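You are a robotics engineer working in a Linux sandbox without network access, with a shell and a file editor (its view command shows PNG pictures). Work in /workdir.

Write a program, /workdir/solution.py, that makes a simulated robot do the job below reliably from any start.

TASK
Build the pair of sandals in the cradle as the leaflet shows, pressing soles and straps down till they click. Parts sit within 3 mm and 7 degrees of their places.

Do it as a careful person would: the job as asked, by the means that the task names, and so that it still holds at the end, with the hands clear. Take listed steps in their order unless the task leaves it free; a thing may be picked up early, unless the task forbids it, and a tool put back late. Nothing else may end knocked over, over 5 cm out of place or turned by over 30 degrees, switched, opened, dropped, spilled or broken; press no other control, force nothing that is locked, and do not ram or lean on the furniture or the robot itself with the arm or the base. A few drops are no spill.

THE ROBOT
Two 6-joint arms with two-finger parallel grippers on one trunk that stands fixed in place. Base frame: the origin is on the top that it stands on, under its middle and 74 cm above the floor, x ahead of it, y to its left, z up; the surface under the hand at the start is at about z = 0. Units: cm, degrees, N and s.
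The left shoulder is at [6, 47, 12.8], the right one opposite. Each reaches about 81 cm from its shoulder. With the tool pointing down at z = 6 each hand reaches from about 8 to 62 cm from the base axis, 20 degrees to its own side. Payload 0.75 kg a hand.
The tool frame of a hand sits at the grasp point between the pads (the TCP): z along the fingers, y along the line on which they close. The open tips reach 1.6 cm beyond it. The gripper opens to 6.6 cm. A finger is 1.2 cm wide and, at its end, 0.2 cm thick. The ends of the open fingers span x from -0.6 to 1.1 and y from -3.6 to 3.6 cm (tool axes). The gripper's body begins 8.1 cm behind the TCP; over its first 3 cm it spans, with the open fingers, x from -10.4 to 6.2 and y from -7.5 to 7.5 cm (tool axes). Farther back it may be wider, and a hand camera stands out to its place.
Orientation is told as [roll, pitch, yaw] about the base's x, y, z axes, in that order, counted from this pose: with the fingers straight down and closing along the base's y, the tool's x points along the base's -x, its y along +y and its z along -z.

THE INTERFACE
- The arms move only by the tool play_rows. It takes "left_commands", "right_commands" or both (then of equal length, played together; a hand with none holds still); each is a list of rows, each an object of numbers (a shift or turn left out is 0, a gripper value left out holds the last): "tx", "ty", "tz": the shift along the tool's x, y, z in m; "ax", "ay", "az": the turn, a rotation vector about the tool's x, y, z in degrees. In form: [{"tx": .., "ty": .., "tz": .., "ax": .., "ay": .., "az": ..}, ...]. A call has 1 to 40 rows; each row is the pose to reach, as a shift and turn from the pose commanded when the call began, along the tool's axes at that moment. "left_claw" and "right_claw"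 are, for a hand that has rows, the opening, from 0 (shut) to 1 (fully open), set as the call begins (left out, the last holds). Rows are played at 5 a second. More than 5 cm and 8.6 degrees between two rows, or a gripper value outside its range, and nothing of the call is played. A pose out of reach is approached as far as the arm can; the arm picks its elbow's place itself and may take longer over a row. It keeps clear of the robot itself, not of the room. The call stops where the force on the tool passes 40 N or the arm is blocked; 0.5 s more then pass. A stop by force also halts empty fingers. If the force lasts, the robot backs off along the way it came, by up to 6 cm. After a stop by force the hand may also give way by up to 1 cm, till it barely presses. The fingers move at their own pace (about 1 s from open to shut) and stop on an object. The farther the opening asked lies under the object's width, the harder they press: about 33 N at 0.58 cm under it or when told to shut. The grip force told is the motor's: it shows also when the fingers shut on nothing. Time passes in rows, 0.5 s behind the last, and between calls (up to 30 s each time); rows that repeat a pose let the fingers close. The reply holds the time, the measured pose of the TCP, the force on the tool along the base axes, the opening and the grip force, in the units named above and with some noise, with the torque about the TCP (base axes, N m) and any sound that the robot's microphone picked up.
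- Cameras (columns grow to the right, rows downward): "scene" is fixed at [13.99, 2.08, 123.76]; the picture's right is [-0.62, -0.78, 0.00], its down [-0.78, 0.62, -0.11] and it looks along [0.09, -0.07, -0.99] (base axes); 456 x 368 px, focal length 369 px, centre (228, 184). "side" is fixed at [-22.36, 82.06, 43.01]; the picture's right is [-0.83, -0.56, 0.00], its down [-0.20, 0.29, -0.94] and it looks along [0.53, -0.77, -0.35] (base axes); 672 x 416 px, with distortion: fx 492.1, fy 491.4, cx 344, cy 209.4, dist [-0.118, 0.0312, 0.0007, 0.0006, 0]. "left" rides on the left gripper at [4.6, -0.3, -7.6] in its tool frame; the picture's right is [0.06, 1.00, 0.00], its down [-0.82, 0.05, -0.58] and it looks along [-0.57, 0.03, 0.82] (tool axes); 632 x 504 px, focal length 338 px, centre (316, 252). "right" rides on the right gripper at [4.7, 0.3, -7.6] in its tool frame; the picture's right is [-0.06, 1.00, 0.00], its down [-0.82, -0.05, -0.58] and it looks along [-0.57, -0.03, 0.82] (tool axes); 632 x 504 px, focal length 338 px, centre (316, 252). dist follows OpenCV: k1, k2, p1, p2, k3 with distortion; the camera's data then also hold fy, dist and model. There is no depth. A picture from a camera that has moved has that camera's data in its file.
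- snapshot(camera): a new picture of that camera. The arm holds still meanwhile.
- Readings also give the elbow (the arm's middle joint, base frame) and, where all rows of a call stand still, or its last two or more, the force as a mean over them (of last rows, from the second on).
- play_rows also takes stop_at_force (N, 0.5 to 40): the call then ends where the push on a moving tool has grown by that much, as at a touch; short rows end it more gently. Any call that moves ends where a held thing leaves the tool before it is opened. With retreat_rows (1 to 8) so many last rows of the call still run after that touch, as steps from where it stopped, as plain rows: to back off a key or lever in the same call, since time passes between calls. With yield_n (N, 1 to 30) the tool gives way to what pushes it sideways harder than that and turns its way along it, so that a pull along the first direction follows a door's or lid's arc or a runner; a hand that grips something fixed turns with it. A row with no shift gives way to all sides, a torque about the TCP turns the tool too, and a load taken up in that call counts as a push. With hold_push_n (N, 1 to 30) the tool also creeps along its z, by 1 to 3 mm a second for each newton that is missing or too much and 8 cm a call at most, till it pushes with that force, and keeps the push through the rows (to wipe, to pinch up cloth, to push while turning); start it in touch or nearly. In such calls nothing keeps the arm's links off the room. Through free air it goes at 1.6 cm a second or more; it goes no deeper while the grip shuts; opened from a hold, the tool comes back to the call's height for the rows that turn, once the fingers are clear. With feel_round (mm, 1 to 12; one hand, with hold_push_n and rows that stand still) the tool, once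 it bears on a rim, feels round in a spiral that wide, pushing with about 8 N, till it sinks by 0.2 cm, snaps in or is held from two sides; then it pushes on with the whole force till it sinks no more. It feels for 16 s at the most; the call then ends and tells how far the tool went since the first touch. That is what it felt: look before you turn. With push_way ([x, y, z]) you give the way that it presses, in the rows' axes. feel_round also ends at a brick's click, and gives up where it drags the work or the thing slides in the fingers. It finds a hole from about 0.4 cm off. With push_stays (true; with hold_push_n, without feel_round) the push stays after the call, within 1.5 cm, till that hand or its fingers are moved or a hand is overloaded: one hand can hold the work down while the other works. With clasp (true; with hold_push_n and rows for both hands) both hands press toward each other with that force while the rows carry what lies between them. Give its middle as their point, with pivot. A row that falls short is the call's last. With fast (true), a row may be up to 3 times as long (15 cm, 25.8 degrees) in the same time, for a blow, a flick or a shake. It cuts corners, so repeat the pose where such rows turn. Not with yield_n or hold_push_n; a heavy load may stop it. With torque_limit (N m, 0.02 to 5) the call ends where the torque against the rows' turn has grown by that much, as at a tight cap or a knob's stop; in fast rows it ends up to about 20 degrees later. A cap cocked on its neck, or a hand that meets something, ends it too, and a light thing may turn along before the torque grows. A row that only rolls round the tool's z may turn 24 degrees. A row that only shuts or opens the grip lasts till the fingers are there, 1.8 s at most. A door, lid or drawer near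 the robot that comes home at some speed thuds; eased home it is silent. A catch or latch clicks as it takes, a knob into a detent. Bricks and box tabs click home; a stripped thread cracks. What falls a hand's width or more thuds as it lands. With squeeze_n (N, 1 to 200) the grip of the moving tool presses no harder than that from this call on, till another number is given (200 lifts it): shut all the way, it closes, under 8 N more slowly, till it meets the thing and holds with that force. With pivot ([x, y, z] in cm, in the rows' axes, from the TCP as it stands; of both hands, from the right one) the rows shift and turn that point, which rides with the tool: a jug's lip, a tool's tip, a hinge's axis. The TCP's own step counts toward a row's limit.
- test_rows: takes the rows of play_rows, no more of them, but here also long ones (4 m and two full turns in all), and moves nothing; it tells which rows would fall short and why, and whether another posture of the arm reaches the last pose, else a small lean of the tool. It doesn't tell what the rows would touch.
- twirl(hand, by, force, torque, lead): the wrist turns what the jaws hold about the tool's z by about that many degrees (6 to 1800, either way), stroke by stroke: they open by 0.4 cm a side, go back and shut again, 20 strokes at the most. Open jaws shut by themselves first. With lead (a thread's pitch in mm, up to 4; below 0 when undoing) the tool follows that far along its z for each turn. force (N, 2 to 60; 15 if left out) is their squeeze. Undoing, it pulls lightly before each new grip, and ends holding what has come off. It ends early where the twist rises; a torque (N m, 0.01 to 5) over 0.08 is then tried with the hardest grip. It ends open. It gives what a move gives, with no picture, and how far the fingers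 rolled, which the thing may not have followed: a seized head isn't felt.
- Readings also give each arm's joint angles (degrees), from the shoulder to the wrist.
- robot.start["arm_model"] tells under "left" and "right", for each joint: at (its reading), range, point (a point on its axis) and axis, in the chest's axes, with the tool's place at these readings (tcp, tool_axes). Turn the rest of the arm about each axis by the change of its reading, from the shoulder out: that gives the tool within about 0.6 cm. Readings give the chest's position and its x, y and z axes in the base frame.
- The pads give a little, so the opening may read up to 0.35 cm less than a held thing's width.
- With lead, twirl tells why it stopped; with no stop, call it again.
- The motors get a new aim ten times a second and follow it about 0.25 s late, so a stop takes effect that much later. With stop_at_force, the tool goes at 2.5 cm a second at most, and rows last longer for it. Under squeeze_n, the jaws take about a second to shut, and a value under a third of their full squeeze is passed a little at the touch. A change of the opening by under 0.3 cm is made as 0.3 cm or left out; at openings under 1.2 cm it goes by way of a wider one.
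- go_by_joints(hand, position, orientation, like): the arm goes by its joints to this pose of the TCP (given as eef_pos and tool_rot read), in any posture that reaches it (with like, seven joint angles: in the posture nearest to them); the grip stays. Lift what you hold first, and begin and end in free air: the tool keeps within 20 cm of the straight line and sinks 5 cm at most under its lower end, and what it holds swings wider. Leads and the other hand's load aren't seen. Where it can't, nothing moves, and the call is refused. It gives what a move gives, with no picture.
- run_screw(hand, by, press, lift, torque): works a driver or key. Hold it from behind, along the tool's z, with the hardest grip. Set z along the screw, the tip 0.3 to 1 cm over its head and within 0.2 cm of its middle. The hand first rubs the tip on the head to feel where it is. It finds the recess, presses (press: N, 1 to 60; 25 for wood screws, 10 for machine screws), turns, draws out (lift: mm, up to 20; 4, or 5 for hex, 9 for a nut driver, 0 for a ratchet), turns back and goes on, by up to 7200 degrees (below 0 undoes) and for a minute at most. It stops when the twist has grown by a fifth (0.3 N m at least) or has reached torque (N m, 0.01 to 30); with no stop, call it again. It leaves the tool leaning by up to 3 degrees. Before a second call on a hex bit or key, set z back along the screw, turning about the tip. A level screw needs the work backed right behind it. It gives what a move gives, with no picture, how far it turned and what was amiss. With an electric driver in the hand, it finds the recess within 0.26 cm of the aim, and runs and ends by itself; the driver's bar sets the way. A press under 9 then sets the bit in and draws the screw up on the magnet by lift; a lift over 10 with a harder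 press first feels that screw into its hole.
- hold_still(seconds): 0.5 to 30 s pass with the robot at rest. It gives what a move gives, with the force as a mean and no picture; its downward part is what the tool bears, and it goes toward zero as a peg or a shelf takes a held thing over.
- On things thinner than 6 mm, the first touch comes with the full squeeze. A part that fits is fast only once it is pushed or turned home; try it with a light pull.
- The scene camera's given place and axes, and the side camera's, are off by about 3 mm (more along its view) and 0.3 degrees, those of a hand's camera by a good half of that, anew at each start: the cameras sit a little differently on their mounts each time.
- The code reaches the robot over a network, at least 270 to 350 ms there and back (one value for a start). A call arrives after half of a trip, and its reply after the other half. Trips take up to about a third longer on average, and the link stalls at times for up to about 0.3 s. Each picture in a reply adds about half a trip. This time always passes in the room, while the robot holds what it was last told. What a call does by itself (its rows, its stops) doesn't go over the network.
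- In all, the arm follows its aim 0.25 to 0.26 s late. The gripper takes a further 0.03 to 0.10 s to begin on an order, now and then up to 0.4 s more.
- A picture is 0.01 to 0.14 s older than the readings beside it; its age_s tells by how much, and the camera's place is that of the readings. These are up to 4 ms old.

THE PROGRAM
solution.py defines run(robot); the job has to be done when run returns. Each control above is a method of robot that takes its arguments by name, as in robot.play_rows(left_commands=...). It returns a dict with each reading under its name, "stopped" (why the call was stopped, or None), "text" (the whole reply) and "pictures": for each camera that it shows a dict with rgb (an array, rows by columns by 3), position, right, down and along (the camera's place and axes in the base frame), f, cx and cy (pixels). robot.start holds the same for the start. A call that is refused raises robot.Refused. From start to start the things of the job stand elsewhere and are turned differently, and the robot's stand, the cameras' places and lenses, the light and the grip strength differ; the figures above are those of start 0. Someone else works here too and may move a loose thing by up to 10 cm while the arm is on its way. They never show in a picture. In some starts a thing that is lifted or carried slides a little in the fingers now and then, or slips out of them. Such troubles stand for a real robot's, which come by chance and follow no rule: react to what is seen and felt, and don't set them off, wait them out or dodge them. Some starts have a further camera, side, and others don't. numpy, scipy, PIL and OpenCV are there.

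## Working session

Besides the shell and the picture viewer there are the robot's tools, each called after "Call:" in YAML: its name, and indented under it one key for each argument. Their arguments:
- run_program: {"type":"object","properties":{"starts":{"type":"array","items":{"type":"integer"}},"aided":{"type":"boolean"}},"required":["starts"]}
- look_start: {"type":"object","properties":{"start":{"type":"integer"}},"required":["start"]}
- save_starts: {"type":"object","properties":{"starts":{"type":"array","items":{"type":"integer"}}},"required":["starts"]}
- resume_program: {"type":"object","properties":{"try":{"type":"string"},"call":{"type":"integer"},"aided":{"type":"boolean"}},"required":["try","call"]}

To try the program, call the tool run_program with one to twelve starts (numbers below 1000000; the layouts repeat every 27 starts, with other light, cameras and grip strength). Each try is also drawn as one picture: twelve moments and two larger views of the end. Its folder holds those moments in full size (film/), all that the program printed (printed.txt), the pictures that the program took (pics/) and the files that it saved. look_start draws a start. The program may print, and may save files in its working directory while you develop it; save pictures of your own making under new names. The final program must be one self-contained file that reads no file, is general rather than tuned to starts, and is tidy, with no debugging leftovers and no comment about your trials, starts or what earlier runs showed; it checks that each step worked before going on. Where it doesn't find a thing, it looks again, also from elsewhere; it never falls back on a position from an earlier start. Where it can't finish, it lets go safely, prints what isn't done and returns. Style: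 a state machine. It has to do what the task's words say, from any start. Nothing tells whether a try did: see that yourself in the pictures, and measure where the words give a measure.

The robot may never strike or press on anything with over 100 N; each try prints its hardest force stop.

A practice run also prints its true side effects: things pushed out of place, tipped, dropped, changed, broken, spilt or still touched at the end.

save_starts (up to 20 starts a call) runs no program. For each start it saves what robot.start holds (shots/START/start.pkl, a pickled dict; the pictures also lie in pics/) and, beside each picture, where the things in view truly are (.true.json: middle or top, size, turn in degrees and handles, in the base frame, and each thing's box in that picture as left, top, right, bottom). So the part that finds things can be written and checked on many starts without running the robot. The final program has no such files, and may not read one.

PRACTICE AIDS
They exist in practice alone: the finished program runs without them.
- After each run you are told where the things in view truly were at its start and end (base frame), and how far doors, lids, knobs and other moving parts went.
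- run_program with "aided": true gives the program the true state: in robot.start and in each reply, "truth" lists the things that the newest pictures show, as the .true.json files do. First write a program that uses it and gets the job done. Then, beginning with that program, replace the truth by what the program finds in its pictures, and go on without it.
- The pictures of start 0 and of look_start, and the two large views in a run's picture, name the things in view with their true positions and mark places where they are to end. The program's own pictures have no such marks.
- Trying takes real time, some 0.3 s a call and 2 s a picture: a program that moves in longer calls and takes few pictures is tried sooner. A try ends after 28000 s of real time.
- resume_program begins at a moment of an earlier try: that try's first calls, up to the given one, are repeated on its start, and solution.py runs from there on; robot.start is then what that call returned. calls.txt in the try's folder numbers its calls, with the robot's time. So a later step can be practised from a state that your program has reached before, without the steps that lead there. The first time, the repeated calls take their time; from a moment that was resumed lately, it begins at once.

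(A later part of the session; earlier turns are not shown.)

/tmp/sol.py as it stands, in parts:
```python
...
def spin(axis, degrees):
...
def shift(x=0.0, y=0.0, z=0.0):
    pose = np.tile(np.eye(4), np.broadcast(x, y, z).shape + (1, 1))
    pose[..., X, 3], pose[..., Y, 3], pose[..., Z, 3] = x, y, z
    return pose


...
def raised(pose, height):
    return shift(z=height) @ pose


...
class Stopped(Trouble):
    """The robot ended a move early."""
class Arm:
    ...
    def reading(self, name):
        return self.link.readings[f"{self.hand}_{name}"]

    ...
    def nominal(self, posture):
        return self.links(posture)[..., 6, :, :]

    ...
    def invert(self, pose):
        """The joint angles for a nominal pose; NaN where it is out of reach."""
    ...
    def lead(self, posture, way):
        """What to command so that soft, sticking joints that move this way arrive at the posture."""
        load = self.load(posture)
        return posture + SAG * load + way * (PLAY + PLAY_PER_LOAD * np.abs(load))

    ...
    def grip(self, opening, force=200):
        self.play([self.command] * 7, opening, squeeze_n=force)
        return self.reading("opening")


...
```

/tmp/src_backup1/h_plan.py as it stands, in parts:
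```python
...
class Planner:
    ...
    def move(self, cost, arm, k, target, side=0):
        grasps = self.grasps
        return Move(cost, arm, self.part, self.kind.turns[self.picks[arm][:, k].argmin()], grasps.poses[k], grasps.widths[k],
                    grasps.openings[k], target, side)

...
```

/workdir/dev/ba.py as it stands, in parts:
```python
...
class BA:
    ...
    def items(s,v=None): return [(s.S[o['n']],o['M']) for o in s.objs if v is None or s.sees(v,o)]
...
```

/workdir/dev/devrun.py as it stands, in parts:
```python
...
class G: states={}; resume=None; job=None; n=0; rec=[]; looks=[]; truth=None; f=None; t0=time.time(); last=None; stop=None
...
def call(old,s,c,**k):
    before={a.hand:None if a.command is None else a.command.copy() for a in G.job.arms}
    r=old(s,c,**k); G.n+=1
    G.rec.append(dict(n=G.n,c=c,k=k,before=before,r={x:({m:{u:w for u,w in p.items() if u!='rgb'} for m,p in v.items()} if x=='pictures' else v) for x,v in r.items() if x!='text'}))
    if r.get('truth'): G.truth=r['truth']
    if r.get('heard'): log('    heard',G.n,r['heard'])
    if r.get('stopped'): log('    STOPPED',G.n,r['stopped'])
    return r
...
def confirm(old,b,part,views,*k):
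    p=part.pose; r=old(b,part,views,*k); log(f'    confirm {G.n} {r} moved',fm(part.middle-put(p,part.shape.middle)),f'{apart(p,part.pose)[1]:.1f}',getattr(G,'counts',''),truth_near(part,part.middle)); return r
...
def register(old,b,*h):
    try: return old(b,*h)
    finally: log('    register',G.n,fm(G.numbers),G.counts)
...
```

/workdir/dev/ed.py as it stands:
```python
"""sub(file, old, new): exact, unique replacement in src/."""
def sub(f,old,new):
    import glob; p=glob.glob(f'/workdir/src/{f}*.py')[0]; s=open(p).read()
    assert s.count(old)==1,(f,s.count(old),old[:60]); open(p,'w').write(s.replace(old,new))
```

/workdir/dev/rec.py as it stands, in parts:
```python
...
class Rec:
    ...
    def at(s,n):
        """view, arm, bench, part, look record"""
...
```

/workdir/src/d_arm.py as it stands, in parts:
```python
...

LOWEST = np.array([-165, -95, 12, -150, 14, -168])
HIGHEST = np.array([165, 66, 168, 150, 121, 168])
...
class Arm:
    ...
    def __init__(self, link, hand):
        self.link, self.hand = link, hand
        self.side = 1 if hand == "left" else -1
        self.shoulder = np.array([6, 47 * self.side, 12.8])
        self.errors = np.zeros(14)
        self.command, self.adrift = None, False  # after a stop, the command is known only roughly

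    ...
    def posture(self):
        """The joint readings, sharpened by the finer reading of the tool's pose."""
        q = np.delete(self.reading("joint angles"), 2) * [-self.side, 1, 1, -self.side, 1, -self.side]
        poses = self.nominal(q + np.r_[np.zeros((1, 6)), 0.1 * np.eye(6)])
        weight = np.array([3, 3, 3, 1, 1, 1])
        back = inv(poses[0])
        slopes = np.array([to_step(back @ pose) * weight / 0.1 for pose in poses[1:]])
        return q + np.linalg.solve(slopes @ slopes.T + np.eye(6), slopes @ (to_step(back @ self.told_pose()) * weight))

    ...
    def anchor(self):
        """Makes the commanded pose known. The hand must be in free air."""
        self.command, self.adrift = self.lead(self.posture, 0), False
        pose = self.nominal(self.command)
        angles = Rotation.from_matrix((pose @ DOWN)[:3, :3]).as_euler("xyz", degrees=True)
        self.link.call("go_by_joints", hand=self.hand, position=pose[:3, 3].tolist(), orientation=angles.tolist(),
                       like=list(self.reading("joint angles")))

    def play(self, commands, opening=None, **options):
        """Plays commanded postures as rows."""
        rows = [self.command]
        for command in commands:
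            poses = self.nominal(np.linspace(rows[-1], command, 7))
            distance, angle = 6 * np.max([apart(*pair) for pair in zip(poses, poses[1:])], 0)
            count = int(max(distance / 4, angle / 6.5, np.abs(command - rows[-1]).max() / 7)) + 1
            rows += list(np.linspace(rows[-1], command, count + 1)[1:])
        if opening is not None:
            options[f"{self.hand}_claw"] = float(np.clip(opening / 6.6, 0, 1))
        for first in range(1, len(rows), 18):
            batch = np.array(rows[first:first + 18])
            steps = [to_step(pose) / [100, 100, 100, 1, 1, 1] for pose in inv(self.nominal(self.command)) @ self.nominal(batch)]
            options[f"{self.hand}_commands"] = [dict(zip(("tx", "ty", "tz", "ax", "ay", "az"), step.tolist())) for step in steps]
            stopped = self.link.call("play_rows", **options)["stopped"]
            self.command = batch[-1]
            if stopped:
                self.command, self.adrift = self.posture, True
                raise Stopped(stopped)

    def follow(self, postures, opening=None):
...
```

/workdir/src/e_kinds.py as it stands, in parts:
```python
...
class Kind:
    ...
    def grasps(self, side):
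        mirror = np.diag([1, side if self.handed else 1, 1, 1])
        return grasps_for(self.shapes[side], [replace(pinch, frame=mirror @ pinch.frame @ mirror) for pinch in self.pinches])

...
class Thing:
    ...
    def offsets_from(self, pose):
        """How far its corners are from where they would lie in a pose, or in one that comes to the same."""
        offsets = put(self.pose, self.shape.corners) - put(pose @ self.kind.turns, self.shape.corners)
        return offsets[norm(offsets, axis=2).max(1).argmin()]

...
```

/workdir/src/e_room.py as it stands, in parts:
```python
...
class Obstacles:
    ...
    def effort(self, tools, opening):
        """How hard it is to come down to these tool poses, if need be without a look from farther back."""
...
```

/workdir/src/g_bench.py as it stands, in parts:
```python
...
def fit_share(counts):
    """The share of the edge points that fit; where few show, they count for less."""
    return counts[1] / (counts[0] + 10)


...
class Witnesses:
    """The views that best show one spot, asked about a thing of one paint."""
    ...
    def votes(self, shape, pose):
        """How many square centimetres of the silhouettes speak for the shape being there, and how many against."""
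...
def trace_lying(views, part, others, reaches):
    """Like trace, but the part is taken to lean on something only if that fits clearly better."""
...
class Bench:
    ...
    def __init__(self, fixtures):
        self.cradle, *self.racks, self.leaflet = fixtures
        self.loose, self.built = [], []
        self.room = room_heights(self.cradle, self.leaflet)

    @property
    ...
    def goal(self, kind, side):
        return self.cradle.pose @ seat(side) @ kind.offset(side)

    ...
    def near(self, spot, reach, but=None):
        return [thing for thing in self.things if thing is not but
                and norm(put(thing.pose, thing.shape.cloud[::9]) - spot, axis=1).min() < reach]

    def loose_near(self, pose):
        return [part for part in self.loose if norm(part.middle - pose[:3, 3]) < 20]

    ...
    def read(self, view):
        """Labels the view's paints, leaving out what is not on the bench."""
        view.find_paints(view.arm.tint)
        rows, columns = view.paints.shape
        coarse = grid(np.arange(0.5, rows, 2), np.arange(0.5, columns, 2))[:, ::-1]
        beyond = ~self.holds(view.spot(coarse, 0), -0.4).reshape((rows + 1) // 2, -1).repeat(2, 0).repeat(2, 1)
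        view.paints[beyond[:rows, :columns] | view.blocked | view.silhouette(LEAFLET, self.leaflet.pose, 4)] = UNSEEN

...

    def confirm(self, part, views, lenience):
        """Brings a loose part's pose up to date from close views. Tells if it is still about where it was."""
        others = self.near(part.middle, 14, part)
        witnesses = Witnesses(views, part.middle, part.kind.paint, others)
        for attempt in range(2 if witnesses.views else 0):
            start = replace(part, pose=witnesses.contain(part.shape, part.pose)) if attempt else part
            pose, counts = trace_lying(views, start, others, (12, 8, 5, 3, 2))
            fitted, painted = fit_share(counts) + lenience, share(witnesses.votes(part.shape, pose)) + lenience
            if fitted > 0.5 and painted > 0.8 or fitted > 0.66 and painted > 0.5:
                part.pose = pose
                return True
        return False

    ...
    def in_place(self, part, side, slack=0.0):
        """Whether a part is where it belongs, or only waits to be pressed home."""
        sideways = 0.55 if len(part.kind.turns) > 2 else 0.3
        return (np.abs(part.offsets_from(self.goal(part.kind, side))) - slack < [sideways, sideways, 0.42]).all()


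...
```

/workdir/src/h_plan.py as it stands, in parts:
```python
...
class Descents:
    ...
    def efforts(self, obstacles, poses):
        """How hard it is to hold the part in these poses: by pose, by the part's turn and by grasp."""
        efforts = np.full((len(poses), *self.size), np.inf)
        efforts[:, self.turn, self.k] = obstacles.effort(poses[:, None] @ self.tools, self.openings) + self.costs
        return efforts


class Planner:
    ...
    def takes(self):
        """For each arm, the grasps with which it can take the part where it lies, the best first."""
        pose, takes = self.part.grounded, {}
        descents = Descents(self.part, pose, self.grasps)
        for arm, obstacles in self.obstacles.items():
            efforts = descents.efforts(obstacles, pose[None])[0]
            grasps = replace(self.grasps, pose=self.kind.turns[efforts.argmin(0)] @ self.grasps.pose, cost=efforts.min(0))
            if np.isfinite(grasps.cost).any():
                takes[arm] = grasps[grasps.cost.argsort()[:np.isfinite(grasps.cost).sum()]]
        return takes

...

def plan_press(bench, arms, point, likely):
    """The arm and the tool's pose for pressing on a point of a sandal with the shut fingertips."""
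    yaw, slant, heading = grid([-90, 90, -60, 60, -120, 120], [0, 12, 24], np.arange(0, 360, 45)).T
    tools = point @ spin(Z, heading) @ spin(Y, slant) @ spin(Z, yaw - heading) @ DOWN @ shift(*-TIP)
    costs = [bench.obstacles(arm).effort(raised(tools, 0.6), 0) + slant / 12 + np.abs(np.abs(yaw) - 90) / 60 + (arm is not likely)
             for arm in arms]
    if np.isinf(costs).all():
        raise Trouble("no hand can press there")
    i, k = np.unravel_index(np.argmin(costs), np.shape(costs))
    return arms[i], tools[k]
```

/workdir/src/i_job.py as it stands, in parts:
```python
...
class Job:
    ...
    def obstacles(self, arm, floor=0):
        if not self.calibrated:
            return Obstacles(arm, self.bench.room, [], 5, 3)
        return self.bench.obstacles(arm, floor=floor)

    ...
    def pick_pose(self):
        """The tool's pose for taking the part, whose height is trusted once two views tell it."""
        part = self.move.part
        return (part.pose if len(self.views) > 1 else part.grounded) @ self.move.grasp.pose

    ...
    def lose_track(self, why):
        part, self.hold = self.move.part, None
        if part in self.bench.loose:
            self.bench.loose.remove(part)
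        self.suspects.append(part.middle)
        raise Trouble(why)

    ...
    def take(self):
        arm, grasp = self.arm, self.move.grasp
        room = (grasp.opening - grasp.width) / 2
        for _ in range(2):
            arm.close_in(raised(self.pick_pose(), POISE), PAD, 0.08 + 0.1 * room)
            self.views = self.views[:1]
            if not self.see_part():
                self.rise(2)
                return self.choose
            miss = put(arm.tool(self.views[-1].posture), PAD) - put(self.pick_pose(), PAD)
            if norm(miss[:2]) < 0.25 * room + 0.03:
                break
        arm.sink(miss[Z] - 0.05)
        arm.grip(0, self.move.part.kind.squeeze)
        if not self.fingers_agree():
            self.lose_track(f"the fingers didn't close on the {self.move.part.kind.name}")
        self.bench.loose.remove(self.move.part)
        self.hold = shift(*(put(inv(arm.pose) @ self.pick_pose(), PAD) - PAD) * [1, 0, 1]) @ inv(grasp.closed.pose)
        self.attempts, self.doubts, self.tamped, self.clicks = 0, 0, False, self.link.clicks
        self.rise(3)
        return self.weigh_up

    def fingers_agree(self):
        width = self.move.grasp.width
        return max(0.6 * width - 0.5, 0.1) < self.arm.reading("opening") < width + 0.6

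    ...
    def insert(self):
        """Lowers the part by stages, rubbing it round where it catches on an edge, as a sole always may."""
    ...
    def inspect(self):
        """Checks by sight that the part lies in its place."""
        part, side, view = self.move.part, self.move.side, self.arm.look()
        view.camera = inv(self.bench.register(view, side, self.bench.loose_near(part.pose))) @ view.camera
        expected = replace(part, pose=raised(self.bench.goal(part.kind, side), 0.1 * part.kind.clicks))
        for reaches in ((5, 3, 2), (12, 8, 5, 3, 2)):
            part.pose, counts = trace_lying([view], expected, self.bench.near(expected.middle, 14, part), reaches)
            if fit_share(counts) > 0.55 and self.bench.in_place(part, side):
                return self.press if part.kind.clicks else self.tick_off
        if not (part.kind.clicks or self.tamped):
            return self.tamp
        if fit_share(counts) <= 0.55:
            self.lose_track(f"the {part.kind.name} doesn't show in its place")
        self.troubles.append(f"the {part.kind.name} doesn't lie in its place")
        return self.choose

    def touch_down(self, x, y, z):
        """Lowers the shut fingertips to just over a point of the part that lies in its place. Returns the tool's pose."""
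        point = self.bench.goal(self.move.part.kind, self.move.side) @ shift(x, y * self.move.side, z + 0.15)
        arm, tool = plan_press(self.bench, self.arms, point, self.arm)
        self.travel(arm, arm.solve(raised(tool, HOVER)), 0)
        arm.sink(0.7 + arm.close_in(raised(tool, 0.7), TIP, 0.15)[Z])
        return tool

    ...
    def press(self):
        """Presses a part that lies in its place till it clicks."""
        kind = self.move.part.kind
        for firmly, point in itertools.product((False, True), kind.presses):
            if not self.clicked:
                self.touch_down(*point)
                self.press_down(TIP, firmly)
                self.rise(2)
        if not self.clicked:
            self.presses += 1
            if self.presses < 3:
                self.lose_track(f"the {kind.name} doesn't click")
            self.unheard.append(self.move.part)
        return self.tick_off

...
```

View /workdir/pics/a.png

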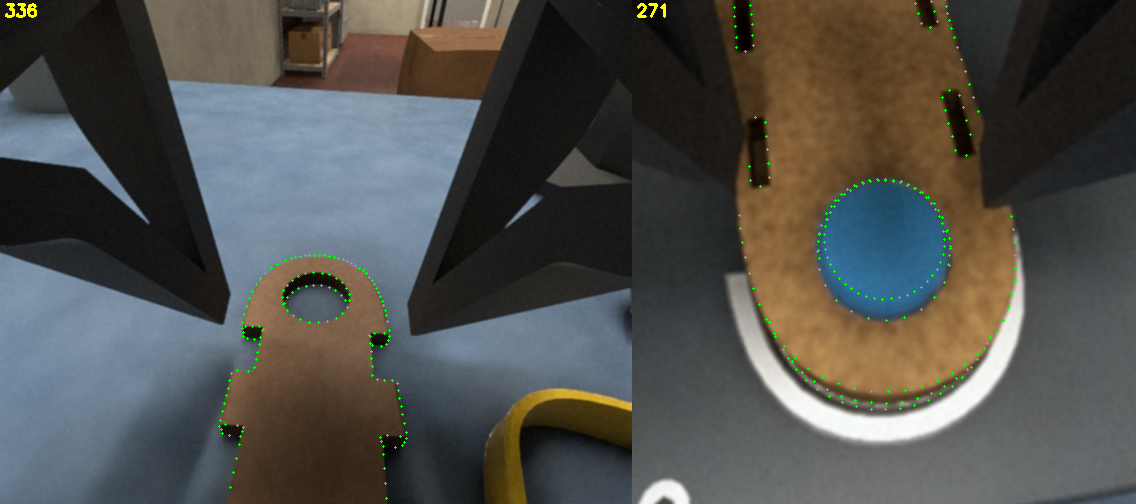

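```bash
cd /workdir/dev; cat > e1.py <<'E'
from ed import sub
sub('d_','LOWEST = np.array([-165, -95, 12, -150, 14, -168])','LOWEST = np.array([-165, -95, 24, -150, 14, -168])')
sub('d_','''        """Makes the commanded pose known. The hand must be in free air."""
        self.command, self.adrift = self.lead(self.posture, 0), False
        pose = self.nominal(self.command)
        angles = Rotation.from_matrix((pose @ DOWN)[:3, :3]).as_euler("xyz", degrees=True)
        self.link.call("go_by_joints", hand=self.hand, position=pose[:3, 3].tolist(), orientation=angles.tolist(),
                       like=list(self.reading("joint angles")))
''','''        """Makes the command known, and brings the joints within their ranges. The hand must be in free air."""
        posture = self.posture
        usual = self.invert(self.nominal(posture))
        self.command = self.lead(np.clip(np.where(np.isnan(usual), posture, usual), LOWEST + 1, HIGHEST - 1), 0)
        pose = self.nominal(self.command)
        angles = Rotation.from_matrix((pose @ DOWN)[:3, :3]).as_euler("xyz", degrees=True)
        self.link.call("go_by_joints", hand=self.hand, position=pose[:3, 3].tolist(), orientation=angles.tolist(),
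                       like=np.insert(self.command * self.signs, 2, 0).tolist())
        self.adrift = False
''')
sub('d_','''        self.shoulder = np.array([6, 47 * self.side, 12.8])
''','''        self.shoulder = np.array([6, 47 * self.side, 12.8])
        self.signs = np.array([-self.side, 1, 1, -self.side, 1, -self.side])
''')
sub('d_','* [-self.side, 1, 1, -self.side, 1, -self.side]\n','* self.signs\n')
sub('d_','''            if stopped:
                self.command, self.adrift = self.posture, True
                raise Stopped(stopped)
''','''            if stopped or np.abs(self.posture - self.command).max() > 12:
                self.command, self.adrift = self.posture, True
                raise Stopped(stopped or f"the {self.hand} arm didn't follow")
''')
sub('i_','''        arm.grip(0, self.move.part.kind.squeeze)
        if not self.fingers_agree():
            self.lose_track(f"the fingers didn't close on the {self.move.part.kind.name}")
''','''        kind = self.move.part.kind
        if arm.grip(0, kind.squeeze) > grasp.width and kind.soft:  # the fingers lie beside a notch, not in it
            grasp.width = kind.pinches[0].width
        if not self.fingers_agree():
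            self.bench.fumbles.append(self.pick_pose())
            self.lose_track(f"the fingers didn't close on the {kind.name}")
''')
sub('g_','''        self.loose, self.built = [], []
''','''        self.loose, self.built = [], []
        self.fumbles = []  # the tool's poses in which it failed to take a part
''')
sub('h_','''            efforts = descents.efforts(obstacles, pose[None])[0]
''','''            efforts = descents.efforts(obstacles, pose[None])[0]
            for fumble in self.bench.fumbles:
                offsets = put(pose @ self.kind.turns[:, None] @ self.grasps.pose, FINGERTIP) - put(fumble, FINGERTIP)
                efforts += 2 * (norm(offsets, axis=-1).max(-1) < 0.9)
''')
sub('g_','''    def confirm(self, part, views, lenience):''','''    def confirm(self, part, views, lenience, reaches=(12, 8, 5, 3, 2)):''')
sub('g_','trace_lying(views, start, others, (12, 8, 5, 3, 2))','trace_lying(views, start, others, reaches)')
sub('i_','''        expected = replace(part, pose=raised(self.bench.goal(part.kind, side), 0.1 * part.kind.clicks))
        for reaches in ((5, 3, 2), (12, 8, 5, 3, 2)):
            part.pose, counts = trace_lying([view], expected, self.bench.near(expected.middle, 14, part), reaches)
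            if fit_share(counts) > 0.55 and self.bench.in_place(part, side):
                return self.press if part.kind.clicks else self.tick_off
        if not (part.kind.clicks or self.tamped):
            return self.tamp
        if fit_share(counts) <= 0.55:
''','''        self.bench.read(view)
        part.pose = raised(self.bench.goal(part.kind, side), 0.1 * part.kind.clicks)
        seen = self.bench.confirm(part, [view], 0.1, (5, 3, 2)) or self.bench.confirm(part, [view], 0)
        if seen and self.bench.in_place(part, side):
            return self.press if part.kind.clicks else self.tick_off
        if not (part.kind.clicks or self.tamped):
            return self.tamp
        if not seen:
''')
sub('h_','def plan_press(bench, arms, point, likely):','def plan_press(bench, arms, part, point, likely):')
sub('h_','''on a point of a sandal with''','''on a point of a part with''')
sub('h_','costs = [bench.obstacles(arm).effort(','costs = [bench.obstacles(arm, part).effort(')
sub('i_','plan_press(self.bench, self.arms, point, self.arm)','plan_press(self.bench, self.arms, self.move.part, point, self.arm)')
E
python3 e1.py; cat > t1.py <<'E'
from rec import *
import re,os
out={}
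for d in sorted(glob.glob('/workdir/runs/02[3567]*')):
    if not os.path.exists(d+'/rec.pkl'): continue
    R=Rec(os.path.basename(d))
    for n,L in R.looks.items():
        if L['state']!='inspect': continue
        v,a,B,part,L=R.at(n); side=L['side']; goal=B.goal(part.kind,side)
        if part not in B.loose: B.loose=[t for t in B.loose if norm(t.middle-part.middle)>1]+[part]
        v.camera=inv(B.register(v,side,B.loose_near(part.pose)))@v.camera; B.read(v)
        part.pose=raised(goal,.1*part.kind.clicks)
        s1=B.confirm(part,[v],.1,(5,3,2)); s=s1 or B.confirm(part,[v],0); ok=B.in_place(part,side)
        out.setdefault(part.kind.name,[]).append((s1,s,ok))
        if not(s1 and ok): print(d[-11:],n,part.kind.name,s1,s,ok,np.abs(part.offsets_from(goal)).max(0),Witnesses([v],part.middle,part.kind.paint,B.near(part.middle,14,part)).votes(part.shape,part.pose))
for k,v in out.items(): print(k,len(v),np.sum(v,0))
E
python3 t1.py
```

```text
outsole 60 [60 60 60]
cork midsole 50 [50 50 50]
heel cushion 57 [57 57 57]
footbed 49 [49 49 49]
```

```bash
cd /workdir/dev; cat > t1.py <<'E'
from rec import *
import re,os
out={}
for d in sorted(glob.glob('/workdir/runs/02[67]*'))[:12]:
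    if not os.path.exists(d+'/rec.pkl'): continue
    R=Rec(os.path.basename(d))
    for n,L in R.looks.items():
        if L['state']!='inspect' or L['part'][0] not in(0,2): continue
        v,a,B,part,L=R.at(n); side=L['side']; goal=B.goal(part.kind,side)
        if part not in B.loose: B.loose=[t for t in B.loose if norm(t.middle-part.middle)>1]+[part]
        v.camera=inv(B.register(v,side,B.loose_near(part.pose)))@v.camera; B.read(v); cam=v.camera
        offs=[shift(.4,0,0)@shift(-8.5)@spin(Y,-1.7)@shift(8.5),shift(-.4,0,0)@shift(8.5)@spin(Y,1.7)@shift(-8.5),shift(0,.3,.25)@spin(X,5),shift(0,-.3,.25)@spin(X,-5)] if L['part'][0]==0 else [shift(.4,0,.9),shift(-.4,0,.9),shift(0,.4,.9),shift(0,0,.9)]
        r=[]
        for o in offs:
            M=goal@o@inv(goal); v.camera=M@cam   # the part now appears displaced by M
            part.pose=goal
            s=B.confirm(part,[v],.1,(5,3,2)) or B.confirm(part,[v],0); r.append(s and B.in_place(part,side))
        out.setdefault(part.kind.name,[]).append(r)
for k,v in out.items(): print(k,len(v),np.sum(v,0))
E
python3 t1.py
```

```text
outsole 30 [11  5  8  4]
heel cushion 24 [3 2 3 1]
```

```bash
cd /workdir; cat > dev/stub_drop.py <<'E'
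import sys; sys.path.insert(0,'/workdir/dev')
import devrun
from devrun import run
devrun.G.stop=lambda j,name: len(j.troubles)>19
devrun.G.drop={k.name:0.17 for k in devrun.KINDS}; devrun.G.most=4
E
cp dev/stub_drop.py solution.py
```

```text
(no output)
```

Call:
run_program:
  starts: [28,54,56,57,59,60,61,62]
  aided: true

```text
start 28: the program ran to its end; ended at 2025 s after 941 calls; force stops 0; side effects: none; picture: runs/028_start28/film.png
truly, at the start (base frame, cm): left outsole middle [28.9, 14.8, 0.8], turned -5.0 degrees; heel cushion middle [50.4, 35.3, 0.8], turned -11.0 degrees; right outsole middle [29.1, -20.4, 0.8], turned -2.0 degrees; heel cushion middle [46.7, -52.1, 0.8], turned -86.0 degrees; left cork midsole middle [25.6, 24.6, 0.9], turned 3.0 degrees; left footbed middle [26.3, 36.8, 0.4], turned -4.0 degrees; heel strap middle [53.5, 27.5, 0.9], turned -123.0 degrees; ankle strap middle [60.2, 34.9, 0.8], turned 133.0 degrees; middle strap middle [45.5, 5.0, 0.8], turned 48.0 degrees; toe strap middle [29.5, 50.6, 0.8], turned 64.0 degrees; right cork midsole middle [30.7, -30.7, 0.9], turned 0.0 degrees; right footbed middle [24.6, -41.3, 0.4], turned -12.0 degrees; heel strap middle [45.0, -59.2, 0.9], turned 161.0 degrees; ankle strap middle [25.7, -39.5, 1.6], turned 77.0 degrees; middle strap middle [59.3, -37.7, 0.8], turned -137.0 degrees; toe strap middle [23.9, -52.4, 0.8], turned 8.0 degrees
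truly, at the end (base frame, cm): left outsole middle [32.2, 2.6, 2.0], turned 0.0 degrees; heel cushion middle [25.9, 2.7, 3.4], turned 56.0 degrees; right outsole middle [32.3, -8.6, 2.0], turned 0.0 degrees; heel cushion middle [26.0, -8.7, 3.4], turned 126.0 degrees; left cork midsole middle [32.2, 2.6, 3.0], turned 0.0 degrees; left footbed middle [32.2, 2.6, 3.9], turned 0.0 degrees; heel strap middle [26.3, 2.7, 5.1], turned 1.0 degrees; ankle strap middle [31.5, 2.8, 5.4], turned 180.0 degrees; middle strap middle [34.4, 2.8, 4.9], turned 180.0 degrees; toe strap middle [37.3, 2.5, 4.5], turned 180.0 degrees; right cork midsole middle [32.3, -8.6, 3.0], turned 0.0 degrees; right footbed middle [32.3, -8.6, 3.9], turned 1.0 degrees; heel strap middle [26.4, -8.8, 5.1], turned 0.0 degrees; ankle strap middle [31.6, -8.8, 5.4], turned -179.0 degrees; middle strap middle [34.5, -8.8, 4.9], turned -180.0 degrees; toe strap middle [37.4, -8.4, 4.5], turned -180.0 degrees
Both sandals are built.
calls 941 moves 30 troubles 10 1734s

start 54: the program ran to its end; ended at 1443 s after 732 calls; force stops 0; side effects: none; picture: runs/028_start54/film.png
truly, at the start (base frame, cm): left outsole middle [25.0, 8.5, 0.8], turned -3.0 degrees; heel cushion middle [22.3, 42.5, 0.8], turned -6.0 degrees; right outsole middle [21.1, -24.1, 0.8], turned 175.0 degrees; heel cushion middle [24.3, -63.4, 0.8], turned -152.0 degrees; left cork midsole middle [24.4, 19.6, 0.9], turned 5.0 degrees; left footbed middle [13.8, 29.2, 0.4], turned -4.0 degrees; heel strap middle [1.5, 28.0, 0.9], turned 0.0 degrees; ankle strap middle [56.3, 38.8, 0.8], turned 138.0 degrees; middle strap middle [50.5, 21.3, 0.8], turned 147.0 degrees; toe strap middle [29.3,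 32.6, 0.8], turned 53.0 degrees; right cork midsole middle [25.4, -36.2, 0.9], turned -5.0 degrees; right footbed middle [26.4, -49.3, 0.4], turned 5.0 degrees; heel strap middle [41.2, -57.1, 0.9], turned 57.0 degrees; ankle strap middle [43.3, -15.0, 0.8], turned -165.0 degrees; middle strap middle [51.7, -47.8, 0.8], turned 104.0 degrees; toe strap middle [31.5, -50.3, 1.5], turned 58.0 degrees
truly, at the end (base frame, cm): left outsole middle [27.2, -2.4, 2.0], turned -1.0 degrees; heel cushion middle [21.0, -2.3, 3.4], turned -10.0 degrees; right outsole middle [27.3, -13.6, 2.0], turned 0.0 degrees; heel cushion middle [21.0, -13.6, 3.4], turned -154.0 degrees; left cork midsole middle [27.2, -2.4, 3.0], turned 0.0 degrees; left footbed middle [27.2, -2.4, 3.9], turned -1.0 degrees; heel strap middle [21.4, -2.3, 5.1], turned 0.0 degrees; ankle strap middle [26.5, -2.2, 5.4], turned 179.0 degrees; middle strap middle [29.5, -2.3, 4.9], turned 180.0 degrees; toe strap middle [32.4, -2.6, 4.5], turned 180.0 degrees; right cork midsole middle [27.3, -13.6, 3.0], turned 0.0 degrees; right footbed middle [27.3, -13.6, 3.9], turned 1.0 degrees; heel strap middle [21.4, -13.7, 5.1], turned -1.0 degrees; ankle strap middle [26.6, -13.8, 5.4], turned -180.0 degrees; middle strap middle [29.5, -13.7, 4.9], turned -180.0 degrees; toe strap middle [32.4, -13.4, 4.5], turned -180.0 degrees
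Both sandals are built.
calls 732 moves 21 troubles 5 1199s

start 56: the program ran to its end; ended at 1313 s after 627 calls; force stops 0; side effects: none; picture: runs/028_start56/film.png
truly, at the start (base frame, cm): left outsole middle [26.9, 13.2, 0.8], turned -18.0 degrees; heel cushion middle [27.7, 41.3, 0.8], turned 85.0 degrees; right outsole middle [27.8, -19.5, 0.8], turned -6.0 degrees; heel cushion middle [39.4, -59.7, 0.8], turned -167.0 degrees; left cork midsole middle [30.0, 24.4, 0.9], turned 2.0 degrees; left footbed middle [28.3, 33.7, 0.4], turned -1.0 degrees; heel strap middle [36.1, 42.2, 0.9], turned 129.0 degrees; ankle strap middle [54.3, 42.8, 0.8], turned 50.0 degrees; middle strap middle [56.7, 26.1, 0.8], turned -123.0 degrees; toe strap middle [42.4, 18.7, 0.8], turned 5.0 degrees; right cork midsole middle [18.2, -31.5, 0.9], turned -4.0 degrees; right footbed middle [26.0, -43.0, 0.4], turned -11.0 degrees; heel strap middle [24.6, -44.8, 1.4], turned 175.0 degrees; ankle strap middle [63.0, -42.7, 0.8], turned 107.0 degrees; middle strap middle [29.0, -53.1, 0.8], turned -94.0 degrees; toe strap middle [19.7, -54.7, 0.8], turned 64.0 degrees
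truly, at the end (base frame, cm): left outsole middle [32.2, 2.5, 2.0], turned 0.0 degrees; heel cushion middle [26.0, 2.5, 3.4], turned -94.0 degrees; right outsole middle [32.3, -8.5, 2.0], turned 0.0 degrees; heel cushion middle [26.0, -8.5, 3.4], turned 65.0 degrees; left cork midsole middle [32.2, 2.5, 3.0], turned 0.0 degrees; left footbed middle [32.2, 2.5, 3.9], turned 0.0 degrees; heel strap middle [36.1, 42.2, 0.9], turned 129.0 degrees; ankle strap middle [54.3, 42.8, 0.8], turned 50.0 degrees; middle strap middle [56.7, 26.1, 0.8], turned -123.0 degrees; toe strap middle [42.4, 18.7, 0.8], turned 5.0 degrees; right cork midsole middle [32.3, -8.5, 3.0], turned 0.0 degrees; right footbed middle [33.7, -14.0, 2.2], turned 4.0 degrees; heel strap middle [28.1, -24.0, 0.9], turned 1.0 degrees; ankle strap middle [63.0, -42.7, 0.8], turned 107.0 degrees; middle strap middle [29.0, -53.1, 0.8], turned -94.0 degrees; toe strap middle [19.7, -54.7, 0.8], turned 64.0 degrees
Not done: right footbed, left toe strap, right toe strap, left middle strap, right middle strap, left ankle strap, right ankle strap, left heel strap, right heel strap. Last trouble: no loose footbed is to be found.
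calls 627 moves 19 troubles 13 1154s

start 57: the program ran to its end; ended at 1655 s after 811 calls; force stops 0; side effects: none; picture: runs/028_start57/film.png
truly, at the start (base frame, cm): left outsole middle [22.2, 12.9, 0.8], turned 5.0 degrees; heel cushion middle [20.2, 49.0, 0.8], turned -8.0 degrees; right outsole middle [46.1, -6.4, 0.8], turned -89.0 degrees; heel cushion middle [41.6, -58.5, 0.8], turned 58.0 degrees; left cork midsole middle [28.7, 22.8, 0.9], turned -4.0 degrees; left footbed middle [30.7, 34.6, 0.4], turned 0.0 degrees; heel strap middle [42.9, 33.4, 1.6], turned -173.0 degrees; ankle strap middle [26.1, 32.0, 1.4], turned -90.0 degrees; middle strap middle [40.1, 12.8, 2.4], turned 170.0 degrees; toe strap middle [55.0, 28.4, 0.8], turned -42.0 degrees; right cork midsole middle [28.4, -22.4, 0.9], turned 5.0 degrees; right footbed middle [29.6, -38.6, 0.4], turned 7.0 degrees; heel strap middle [56.8, -30.2, 0.9], turned -84.0 degrees; ankle strap middle [38.4, -51.3, 0.8], turned 131.0 degrees; middle strap middle [50.5, -45.3, 2.4], turned 11.0 degrees; toe strap middle [22.3, -43.4, 1.2], turned -118.0 degrees
truly, at the end (base frame, cm): left outsole middle [32.3, 2.5, 2.0], turned 0.0 degrees; heel cushion middle [26.0, 2.5, 3.4], turned -155.0 degrees; right outsole middle [32.3, -8.6, 2.0], turned 0.0 degrees; heel cushion middle [26.0, -8.6, 3.4], turned 145.0 degrees; left cork midsole middle [32.3, 2.5, 3.0], turned 0.0 degrees; left footbed middle [32.3, 2.5, 3.9], turned 0.0 degrees; heel strap middle [26.4, 2.6, 5.1], turned 1.0 degrees; ankle strap middle [31.6, 2.7, 5.4], turned 180.0 degrees; middle strap middle [34.5, 2.7, 4.9], turned 0.0 degrees; toe strap middle [37.4, 2.4, 4.5], turned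 180.0 degrees; right cork midsole middle [32.3, -8.6, 3.0], turned 0.0 degrees; right footbed middle [32.3, -8.6, 3.9], turned 0.0 degrees; heel strap middle [26.4, -8.7, 5.1], turned 0.0 degrees; ankle strap middle [31.6, -8.8, 5.4], turned -180.0 degrees; middle strap middle [34.5, -8.8, 4.9], turned 0.0 degrees; toe strap middle [37.4, -8.5, 4.5], turned -179.0 degrees
Both sandals are built.
calls 811 moves 24 troubles 9 1406s

start 59: the program ran to its end; ended at 1807 s after 894 calls; force stops 0; side effects: none; picture: runs/028_start59/film.png
truly, at the start (base frame, cm): left outsole middle [24.1, 13.3, 0.8], turned 19.0 degrees; heel cushion middle [57.2, 21.0, 0.8], turned -31.0 degrees; right outsole middle [27.7, -27.5, 0.8], turned -25.0 degrees; heel cushion middle [59.5, -38.6, 0.8], turned -60.0 degrees; left cork midsole middle [29.7, 25.0, 0.9], turned -2.0 degrees; left footbed middle [27.1, 38.7, 0.4], turned -28.0 degrees; heel strap middle [59.7, 48.2, 0.9], turned -112.0 degrees; ankle strap middle [31.6, 44.2, 0.8], turned 39.0 degrees; middle strap middle [46.8, -8.6, 0.8], turned -143.0 degrees; toe strap middle [60.4, 30.0, 0.8], turned 153.0 degrees; right cork midsole middle [30.2, -55.0, 0.9], turned 90.0 degrees; right footbed middle [31.4, -39.6, 0.4], turned 1.0 degrees; heel strap middle [46.1, -31.8, 1.6], turned 159.0 degrees; ankle strap middle [46.9, 2.3, 0.8], turned 59.0 degrees; middle strap middle [44.3, -53.7, 0.8], turned 63.0 degrees; toe strap middle [23.3, -41.1, 1.2], turned -116.0 degrees
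truly, at the end (base frame, cm): left outsole middle [32.3, 2.5, 2.0], turned 0.0 degrees; heel cushion middle [26.1, 2.6, 3.4], turned -125.0 degrees; right outsole middle [32.1, -8.6, 2.0], turned 0.0 degrees; heel cushion middle [25.9, -8.6, 3.4], turned 111.0 degrees; left cork midsole middle [32.3, 2.5, 3.0], turned 0.0 degrees; left footbed middle [32.3, 2.6, 3.9], turned 0.0 degrees; heel strap middle [26.4, 2.7, 5.1], turned 0.0 degrees; ankle strap middle [31.6, 2.8, 5.4], turned -179.0 degrees; middle strap middle [34.5, 2.7, 4.9], turned 180.0 degrees; toe strap middle [37.4, 2.4, 4.5], turned 180.0 degrees; right cork midsole middle [32.1, -8.6, 3.0], turned 0.0 degrees; right footbed middle [32.1, -8.6, 3.9], turned 1.0 degrees; heel strap middle [26.3, -8.7, 5.1], turned 0.0 degrees; ankle strap middle [31.5, -8.8, 5.4], turned 180.0 degrees; middle strap middle [34.4, -8.7, 4.9], turned -180.0 degrees; toe strap middle [37.3, -8.4, 4.5], turned -179.0 degrees
Both sandals are built.
calls 894 moves 30 troubles 12 1481s

start 60: the program ran to its end; ended at 1960 s after 1044 calls; force stops 0; side effects: none; picture: runs/028_start60/film.png
truly, at the start (base frame, cm): left outsole middle [25.7, 15.2, 0.8], turned -176.0 degrees; heel cushion middle [29.3, 42.1, 0.8], turned 90.0 degrees; right outsole middle [31.2, -20.2, 0.8], turned -12.0 degrees; heel cushion middle [34.5, -56.9, 0.8], turned -147.0 degrees; left cork midsole middle [25.1, 24.6, 0.9], turned -1.0 degrees; left footbed middle [28.0, 34.9, 0.4], turned -5.0 degrees; heel strap middle [41.1, 42.4, 0.9], turned 178.0 degrees; ankle strap middle [48.4, 50.0, 0.8], turned -52.0 degrees; middle strap middle [62.3, 21.9, 0.8], turned -164.0 degrees; toe strap middle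 [11.5, 30.0, 0.8], turned 86.0 degrees; right cork midsole middle [30.7, -30.7, 0.9], turned 0.0 degrees; right footbed middle [30.7, -40.6, 0.4], turned 0.0 degrees; heel strap middle [60.3, -41.5, 0.9], turned -83.0 degrees; ankle strap middle [29.8, -49.3, 0.8], turned -104.0 degrees; middle strap middle [63.0, -34.8, 0.8], turned -125.0 degrees; toe strap middle [21.2, -38.4, 1.2], turned 154.0 degrees
truly, at the end (base frame, cm): left outsole middle [32.2, 2.6, 2.0], turned 0.0 degrees; heel cushion middle [25.9, 2.7, 3.4], turned -34.0 degrees; right outsole middle [32.2, -8.5, 2.0], turned 0.0 degrees; heel cushion middle [25.9, -8.7, 3.4], turned 146.0 degrees; left cork midsole middle [32.2, 2.6, 3.0], turned 0.0 degrees; left footbed middle [32.2, 2.6, 3.9], turned 0.0 degrees; heel strap middle [26.3, 2.7, 5.1], turned 0.0 degrees; ankle strap middle [31.5, 2.8, 5.4], turned 179.0 degrees; middle strap middle [34.4, 2.8, 4.9], turned -180.0 degrees; toe strap middle [37.3, 2.5, 4.5], turned 180.0 degrees; right cork midsole middle [32.2, -8.5, 3.0], turned 0.0 degrees; right footbed middle [32.2, -8.6, 3.9], turned 1.0 degrees; heel strap middle [26.3, -8.7, 5.1], turned 0.0 degrees; ankle strap middle [31.5, -8.8, 5.4], turned -180.0 degrees; middle strap middle [34.4, -8.7, 4.9], turned -179.0 degrees; toe strap middle [37.3, -8.4, 4.5], turned -180.0 degrees
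Both sandals are built.
calls 1044 moves 27 troubles 12 1537s

start 61: the program ran to its end; ended at 1583 s after 815 calls; force stops 0; side effects: none; picture: runs/028_start61/film.png
truly, at the start (base frame, cm): left outsole middle [20.4, 12.4, 0.8], turned 163.0 degrees; heel cushion middle [54.1, 34.2, 0.8], turned -36.0 degrees; right outsole middle [33.4, -21.6, 0.8], turned -4.0 degrees; heel cushion middle [53.4, -38.5, 0.8], turned 160.0 degrees; left cork midsole middle [29.0, 24.7, 0.9], turned -4.0 degrees; left footbed middle [29.8, 34.5, 0.4], turned 0.0 degrees; heel strap middle [58.8, 39.4, 0.9], turned 84.0 degrees; ankle strap middle [47.8, -0.4, 0.8], turned -98.0 degrees; middle strap middle [40.5, 34.9, 1.2], turned -2.0 degrees; toe strap middle [32.4, 46.4, 0.8], turned -144.0 degrees; right cork midsole middle [10.6, -29.3, 0.9], turned 6.0 degrees; right footbed middle [34.5, -38.0, 0.4], turned -10.0 degrees; heel strap middle [32.7, -52.6, 0.9], turned 119.0 degrees; ankle strap middle [47.6, -12.7, 0.8], turned -12.0 degrees; middle strap middle [42.2, -47.2, 0.8], turned -37.0 degrees; toe strap middle [28.2, -35.1, 1.2], turned 134.0 degrees
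truly, at the end (base frame, cm): left outsole middle [32.2, 2.6, 2.0], turned 0.0 degrees; heel cushion middle [25.9, 2.6, 3.4], turned -163.0 degrees; right outsole middle [32.2, -8.5, 2.0], turned 0.0 degrees; heel cushion middle [26.0, -8.5, 3.4], turned 151.0 degrees; left cork midsole middle [32.2, 2.6, 3.0], turned 0.0 degrees; left footbed middle [32.2, 2.6, 3.9], turned 1.0 degrees; heel strap middle [26.3, 2.7, 5.1], turned 0.0 degrees; ankle strap middle [31.5, 2.8, 5.4], turned -179.0 degrees; middle strap middle [34.4, 2.8, 4.9], turned -180.0 degrees; toe strap middle [37.3, 2.5, 4.5], turned 1.0 degrees; right cork midsole middle [32.2, -8.5, 3.0], turned 0.0 degrees; right footbed middle [32.2, -8.5, 3.9], turned 0.0 degrees; heel strap middle [26.4, -8.6, 5.1], turned 0.0 degrees; ankle strap middle [31.5, -8.7, 5.4], turned 180.0 degrees; middle strap middle [34.5, -8.7, 4.9], turned 180.0 degrees; toe strap middle [37.4, -8.4, 4.5], turned -179.0 degrees
Both sandals are built.
calls 815 moves 25 troubles 7 1185s

start 62: the program ran to its end; ended at 3303 s after 1689 calls; force stops 0; side effects: none; picture: runs/028_start62/film.png
truly, at the start (base frame, cm): left outsole middle [26.8, 20.4, 0.8], turned -4.0 degrees; heel cushion middle [12.1, 3.4, 0.8], turned -65.0 degrees; right outsole middle [16.8, -15.6, 0.8], turned 2.0 degrees; heel cushion middle [47.1, -43.3, 0.8], turned 20.0 degrees; left cork midsole middle [28.8, 30.5, 0.9], turned 2.0 degrees; left footbed middle [25.7, 39.6, 0.4], turned 0.0 degrees; heel strap middle [34.5, 43.7, 0.9], turned -125.0 degrees; ankle strap middle [24.1, 49.9, 0.8], turned 158.0 degrees; middle strap middle [8.4, 22.4, 0.8], turned 70.0 degrees; toe strap middle [42.1, 47.0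, 2.0], turned 69.0 degrees; right cork midsole middle [24.5, -25.4, 0.9], turned -1.0 degrees; right footbed middle [25.7, -35.6, 0.4], turned 0.0 degrees; heel strap middle [20.9, -52.6, 0.9], turned -50.0 degrees; ankle strap middle [34.9, -34.0, 1.3], turned 27.0 degrees; middle strap middle [25.8, -34.1, 1.5], turned 47.0 degrees; toe strap middle [24.7, -42.3, 0.8], turned -20.0 degrees
truly, at the end (base frame, cm): left outsole middle [27.3, 7.5, 2.0], turned 0.0 degrees; heel cushion middle [21.0, 7.6, 3.4], turned 138.0 degrees; right outsole middle [27.2, -3.6, 2.0], turned 0.0 degrees; heel cushion middle [20.9, -3.6, 3.4], turned -32.0 degrees; left cork midsole middle [27.3, 7.5, 3.0], turned 0.0 degrees; left footbed middle [27.3, 7.5, 3.9], turned 0.0 degrees; heel strap middle [16.7, 23.3, 2.0], turned -174.0 degrees; ankle strap middle [26.6, 7.8, 5.4], turned 179.0 degrees; middle strap middle [29.5, 7.7, 4.9], turned 179.0 degrees; toe strap middle [32.4, 7.4, 4.5], turned 180.0 degrees; right cork midsole middle [27.2, -3.6, 3.0], turned 0.0 degrees; right footbed middle [27.2, -3.6, 3.9], turned 1.0 degrees; heel strap middle [21.9, -21.1, 2.6], turned 0.0 degrees; ankle strap middle [26.5, -3.8, 5.4], turned -179.0 degrees; middle strap middle [29.4, -3.7, 4.9], turned -179.0 degrees; toe strap middle [32.3, -3.4, 4.5], turned -180.0 degrees
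Not done: left heel strap, right heel strap. Last trouble: no hand gets the heel strap built in.
calls 1689 moves 71 troubles 10 2679s
```

```bash
cd /workdir/dev; python3 sm.py 028 2>&1 | grep -E "==|!!|OFF|unseen|->aside" | sed 's/go(\([lr]\) c[^)]*)/go\1/g; s/aside:\(...\)([^)]*)/aside:\1/g; s/carry held thing left the tool (inj[^ ]* !![0-9]* weigh_up [a-z ]* isn.t in fingers/DROP/g' | cut -c1-420
```

```text
== 028_start28
heel cushion 1   @436 +190 gol !!260 carry held thing left tool (injected) !!263 weigh_up heel cushion isn't in fingers aside:ank gol ins9 rub0.99 rub0.97 !!329 carry held thing left tool (injected) ->aside gol !!345 approach heel cushion isn't where it was OFF[0.41 0.15 0.79] gol !!367 take heel cushion isn't where it was OFF[0.56 0.24 0.83] rub9.00 
footbed -1       @525 +59 aside:ank !!484 carry held thing left tool (injected) !!487 weigh_up ankle strap isn't in fingers gor ins3 rub0.13 snap F17
toe strap -1     @602 +77 aside:toe gor !!560 carry held thing left tool (injected) !!563 weigh_up toe strap isn't in fingers gor ins6 snap F25
== 028_start54
heel cushion 1   @302 +60 gol !!256 carry held thing left tool (injected) !!259 weigh_up heel cushion isn't in fingers gol ins9 
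footbed 1        @354 +52 gol !!309 take footbed isn't where it was gol ins6 rub0.14 snap F22
footbed -1       @420 +66 aside:toe !!375 carry held thing left tool (injected) !!378 weigh_up toe strap isn't in fingers gor ins3 rub0.10 snap F23
== 028_start56
heel cushion 1   @336 +108 gol !!247 carry held thing left tool (injected) !!250 weigh_up heel cushion isn't in fingers gol !!272 carry held thing left tool (injected) !!275 weigh_up heel cushion isn't in fingers gol !!298 carry held thing left tool (injected) !!301 weigh_up heel cushion isn't in fingers gol ins3 
rest aside:hee gor !!415 carry held thing left tool (injected) !!418 weigh_up footbed isn't in fingers gor
== 028_start57
heel cushion 1   @310 +109 gor !!216 carry held thing left tool (injected) !!219 weigh_up heel cushion isn't in fingers OFF[3.24 18.63 2.61] OFF[3.11 7.37 2.61] gor !!240 carry held thing left tool (injected) !!243 weigh_up heel cushion isn't in fingers OFF[4.64 23.67 2.77] OFF[4.61 12.43 2.77] gol !!262 take heel cushion isn't where it was gol ins18 rub0.08 
footbed 1        @465 +61 aside:ank !!420 carry held thing left tool (injected) !!423 weigh_up ankle strap isn't in fingers gol ins3 rub0.14 snap F25
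middle strap -1  @609 +74 gor !!548 carry held thing left tool (injected) !!551 weigh_up middle strap isn't in fingers aside:mid gor ins3 rub1.08 snap F24
== 028_start59
cork midsole 1   @193 +47 gol !!153 take cork midsole isn't where it was gol ins3 rub0.12 snap F19
heel cushion -1  @319 +91 gor thud !!242 carry held thing left tool (injected) !!245 weigh_up heel cushion isn't in fingers gor !!256 approach heel cushion isn't where it was gor !!272 take heel cushion isn't where it was gor !!284 approach heel cushion isn't where it was gor ins6 
footbed 1        @403 +55 gol !!361 carry held thing left tool (injected) !!364 weigh_up footbed isn't in fingers gol ins3 rub0.09 snap F22
footbed -1       @485 +82 aside:toe aside:toe gor !!444 carry held thing left tool (injected) !!447 weigh_up footbed isn't in fingers gor ins3 rub0.12 snap F20
middle strap 1   @653 +82 aside:mid !!596 carry held thing left tool (injected) !!599 weigh_up middle strap isn't in fingers gor ins12 snap F20
== 028_start60
cork midsole -1  @283 +94 gor !!204 carry held thing left tool (injected) !!207 weigh_up cork midsole isn't in fingers gor !!228 carry held thing left tool (injected) !!231 weigh_up cork midsole isn't in fingers gor ins9 rub0.07 snap F11
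heel cushion -1  @337 +54 gor !!295 carry stopped in row 6 (right hand): held thing left the !!298 weigh_up heel cushion isn't in fingers gor ins9 rub0.39 rub0.01 
heel cushion 1   @377 +40 gol ins3 rub0.58 OFF[0.19 0.12 0.46] rub9.00 
footbed -1       @513 +101 aside:toe aside:toe gor !!448 carry held thing left tool (injected) !!451 weigh_up footbed isn't in fingers gor !!467 take fingers didn't close on footbed gor ins6 rub0.11 snap F26
toe strap -1     @568 +55 gor !!527 carry held thing left tool (injected) !!530 weigh_up toe strap isn't in fingers gor ins3 snap F16
middle strap 1   @689 +76 aside:mid gol !!635 approach middle strap isn't where it was gol ins9 snap F16
heel strap 1     @987 +166 gol ins15 rub1.55 rub1.09 ins33 rub1.45 rub0.75 rub0.35 OFF[0.50 0.05 0.56] ins24 rub1.63 rub1.33 ins18 rub1.42 rub0.71 rub0.33 snap F34
== 028_start61
outsole 1        @177 +64 gol !!132 carry held thing left tool (injected) !!135 weigh_up outsole isn't in fingers gol ins6 rub-0.05 
cork midsole -1  @275 +57 gor !!229 take stopped in row 4 (right hand): held thing left  !!232 weigh_up cork midsole isn't in fingers gor ins3 rub0.17 snap F17
toe strap 1      @556 +84 gol !!487 carry held thing left tool (injected) !!490 weigh_up toe strap isn't in fingers aside:toe gol ins9 snap F24
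middle strap -1  @638 +50 aside:mid !!597 take middle strap isn't where it was gor ins3 rub0.10 snap F18
== 028_start62
footbed 1        @321 +56 aside:hee !!279 carry held thing left tool (injected) !!282 weigh_up heel strap isn't in fingers gol ins3 rub0.04 snap F23
ankle strap 1    @689 +79 aside:ank gol !!646 carry held thing left tool (injected) !!649 weigh_up ankle strap isn't in fingers gol ins9 snap F17
rest aside:hee aside:hee !!727 carry held thing left tool (injected) !!730 weigh_up heel strap isn't in fingers aside:hee !!751 take fingers didn't close on heel strap aside:hee gor !!800 carry held thing left tool (injected) !!803 weigh_up heel strap isn't in fingers aside:hee aside:hee aside:hee aside:hee aside:hee aside:hee aside:hee aside:hee aside:hee aside:hee aside:hee aside:hee aside:hee aside:hee aside:hee a
```

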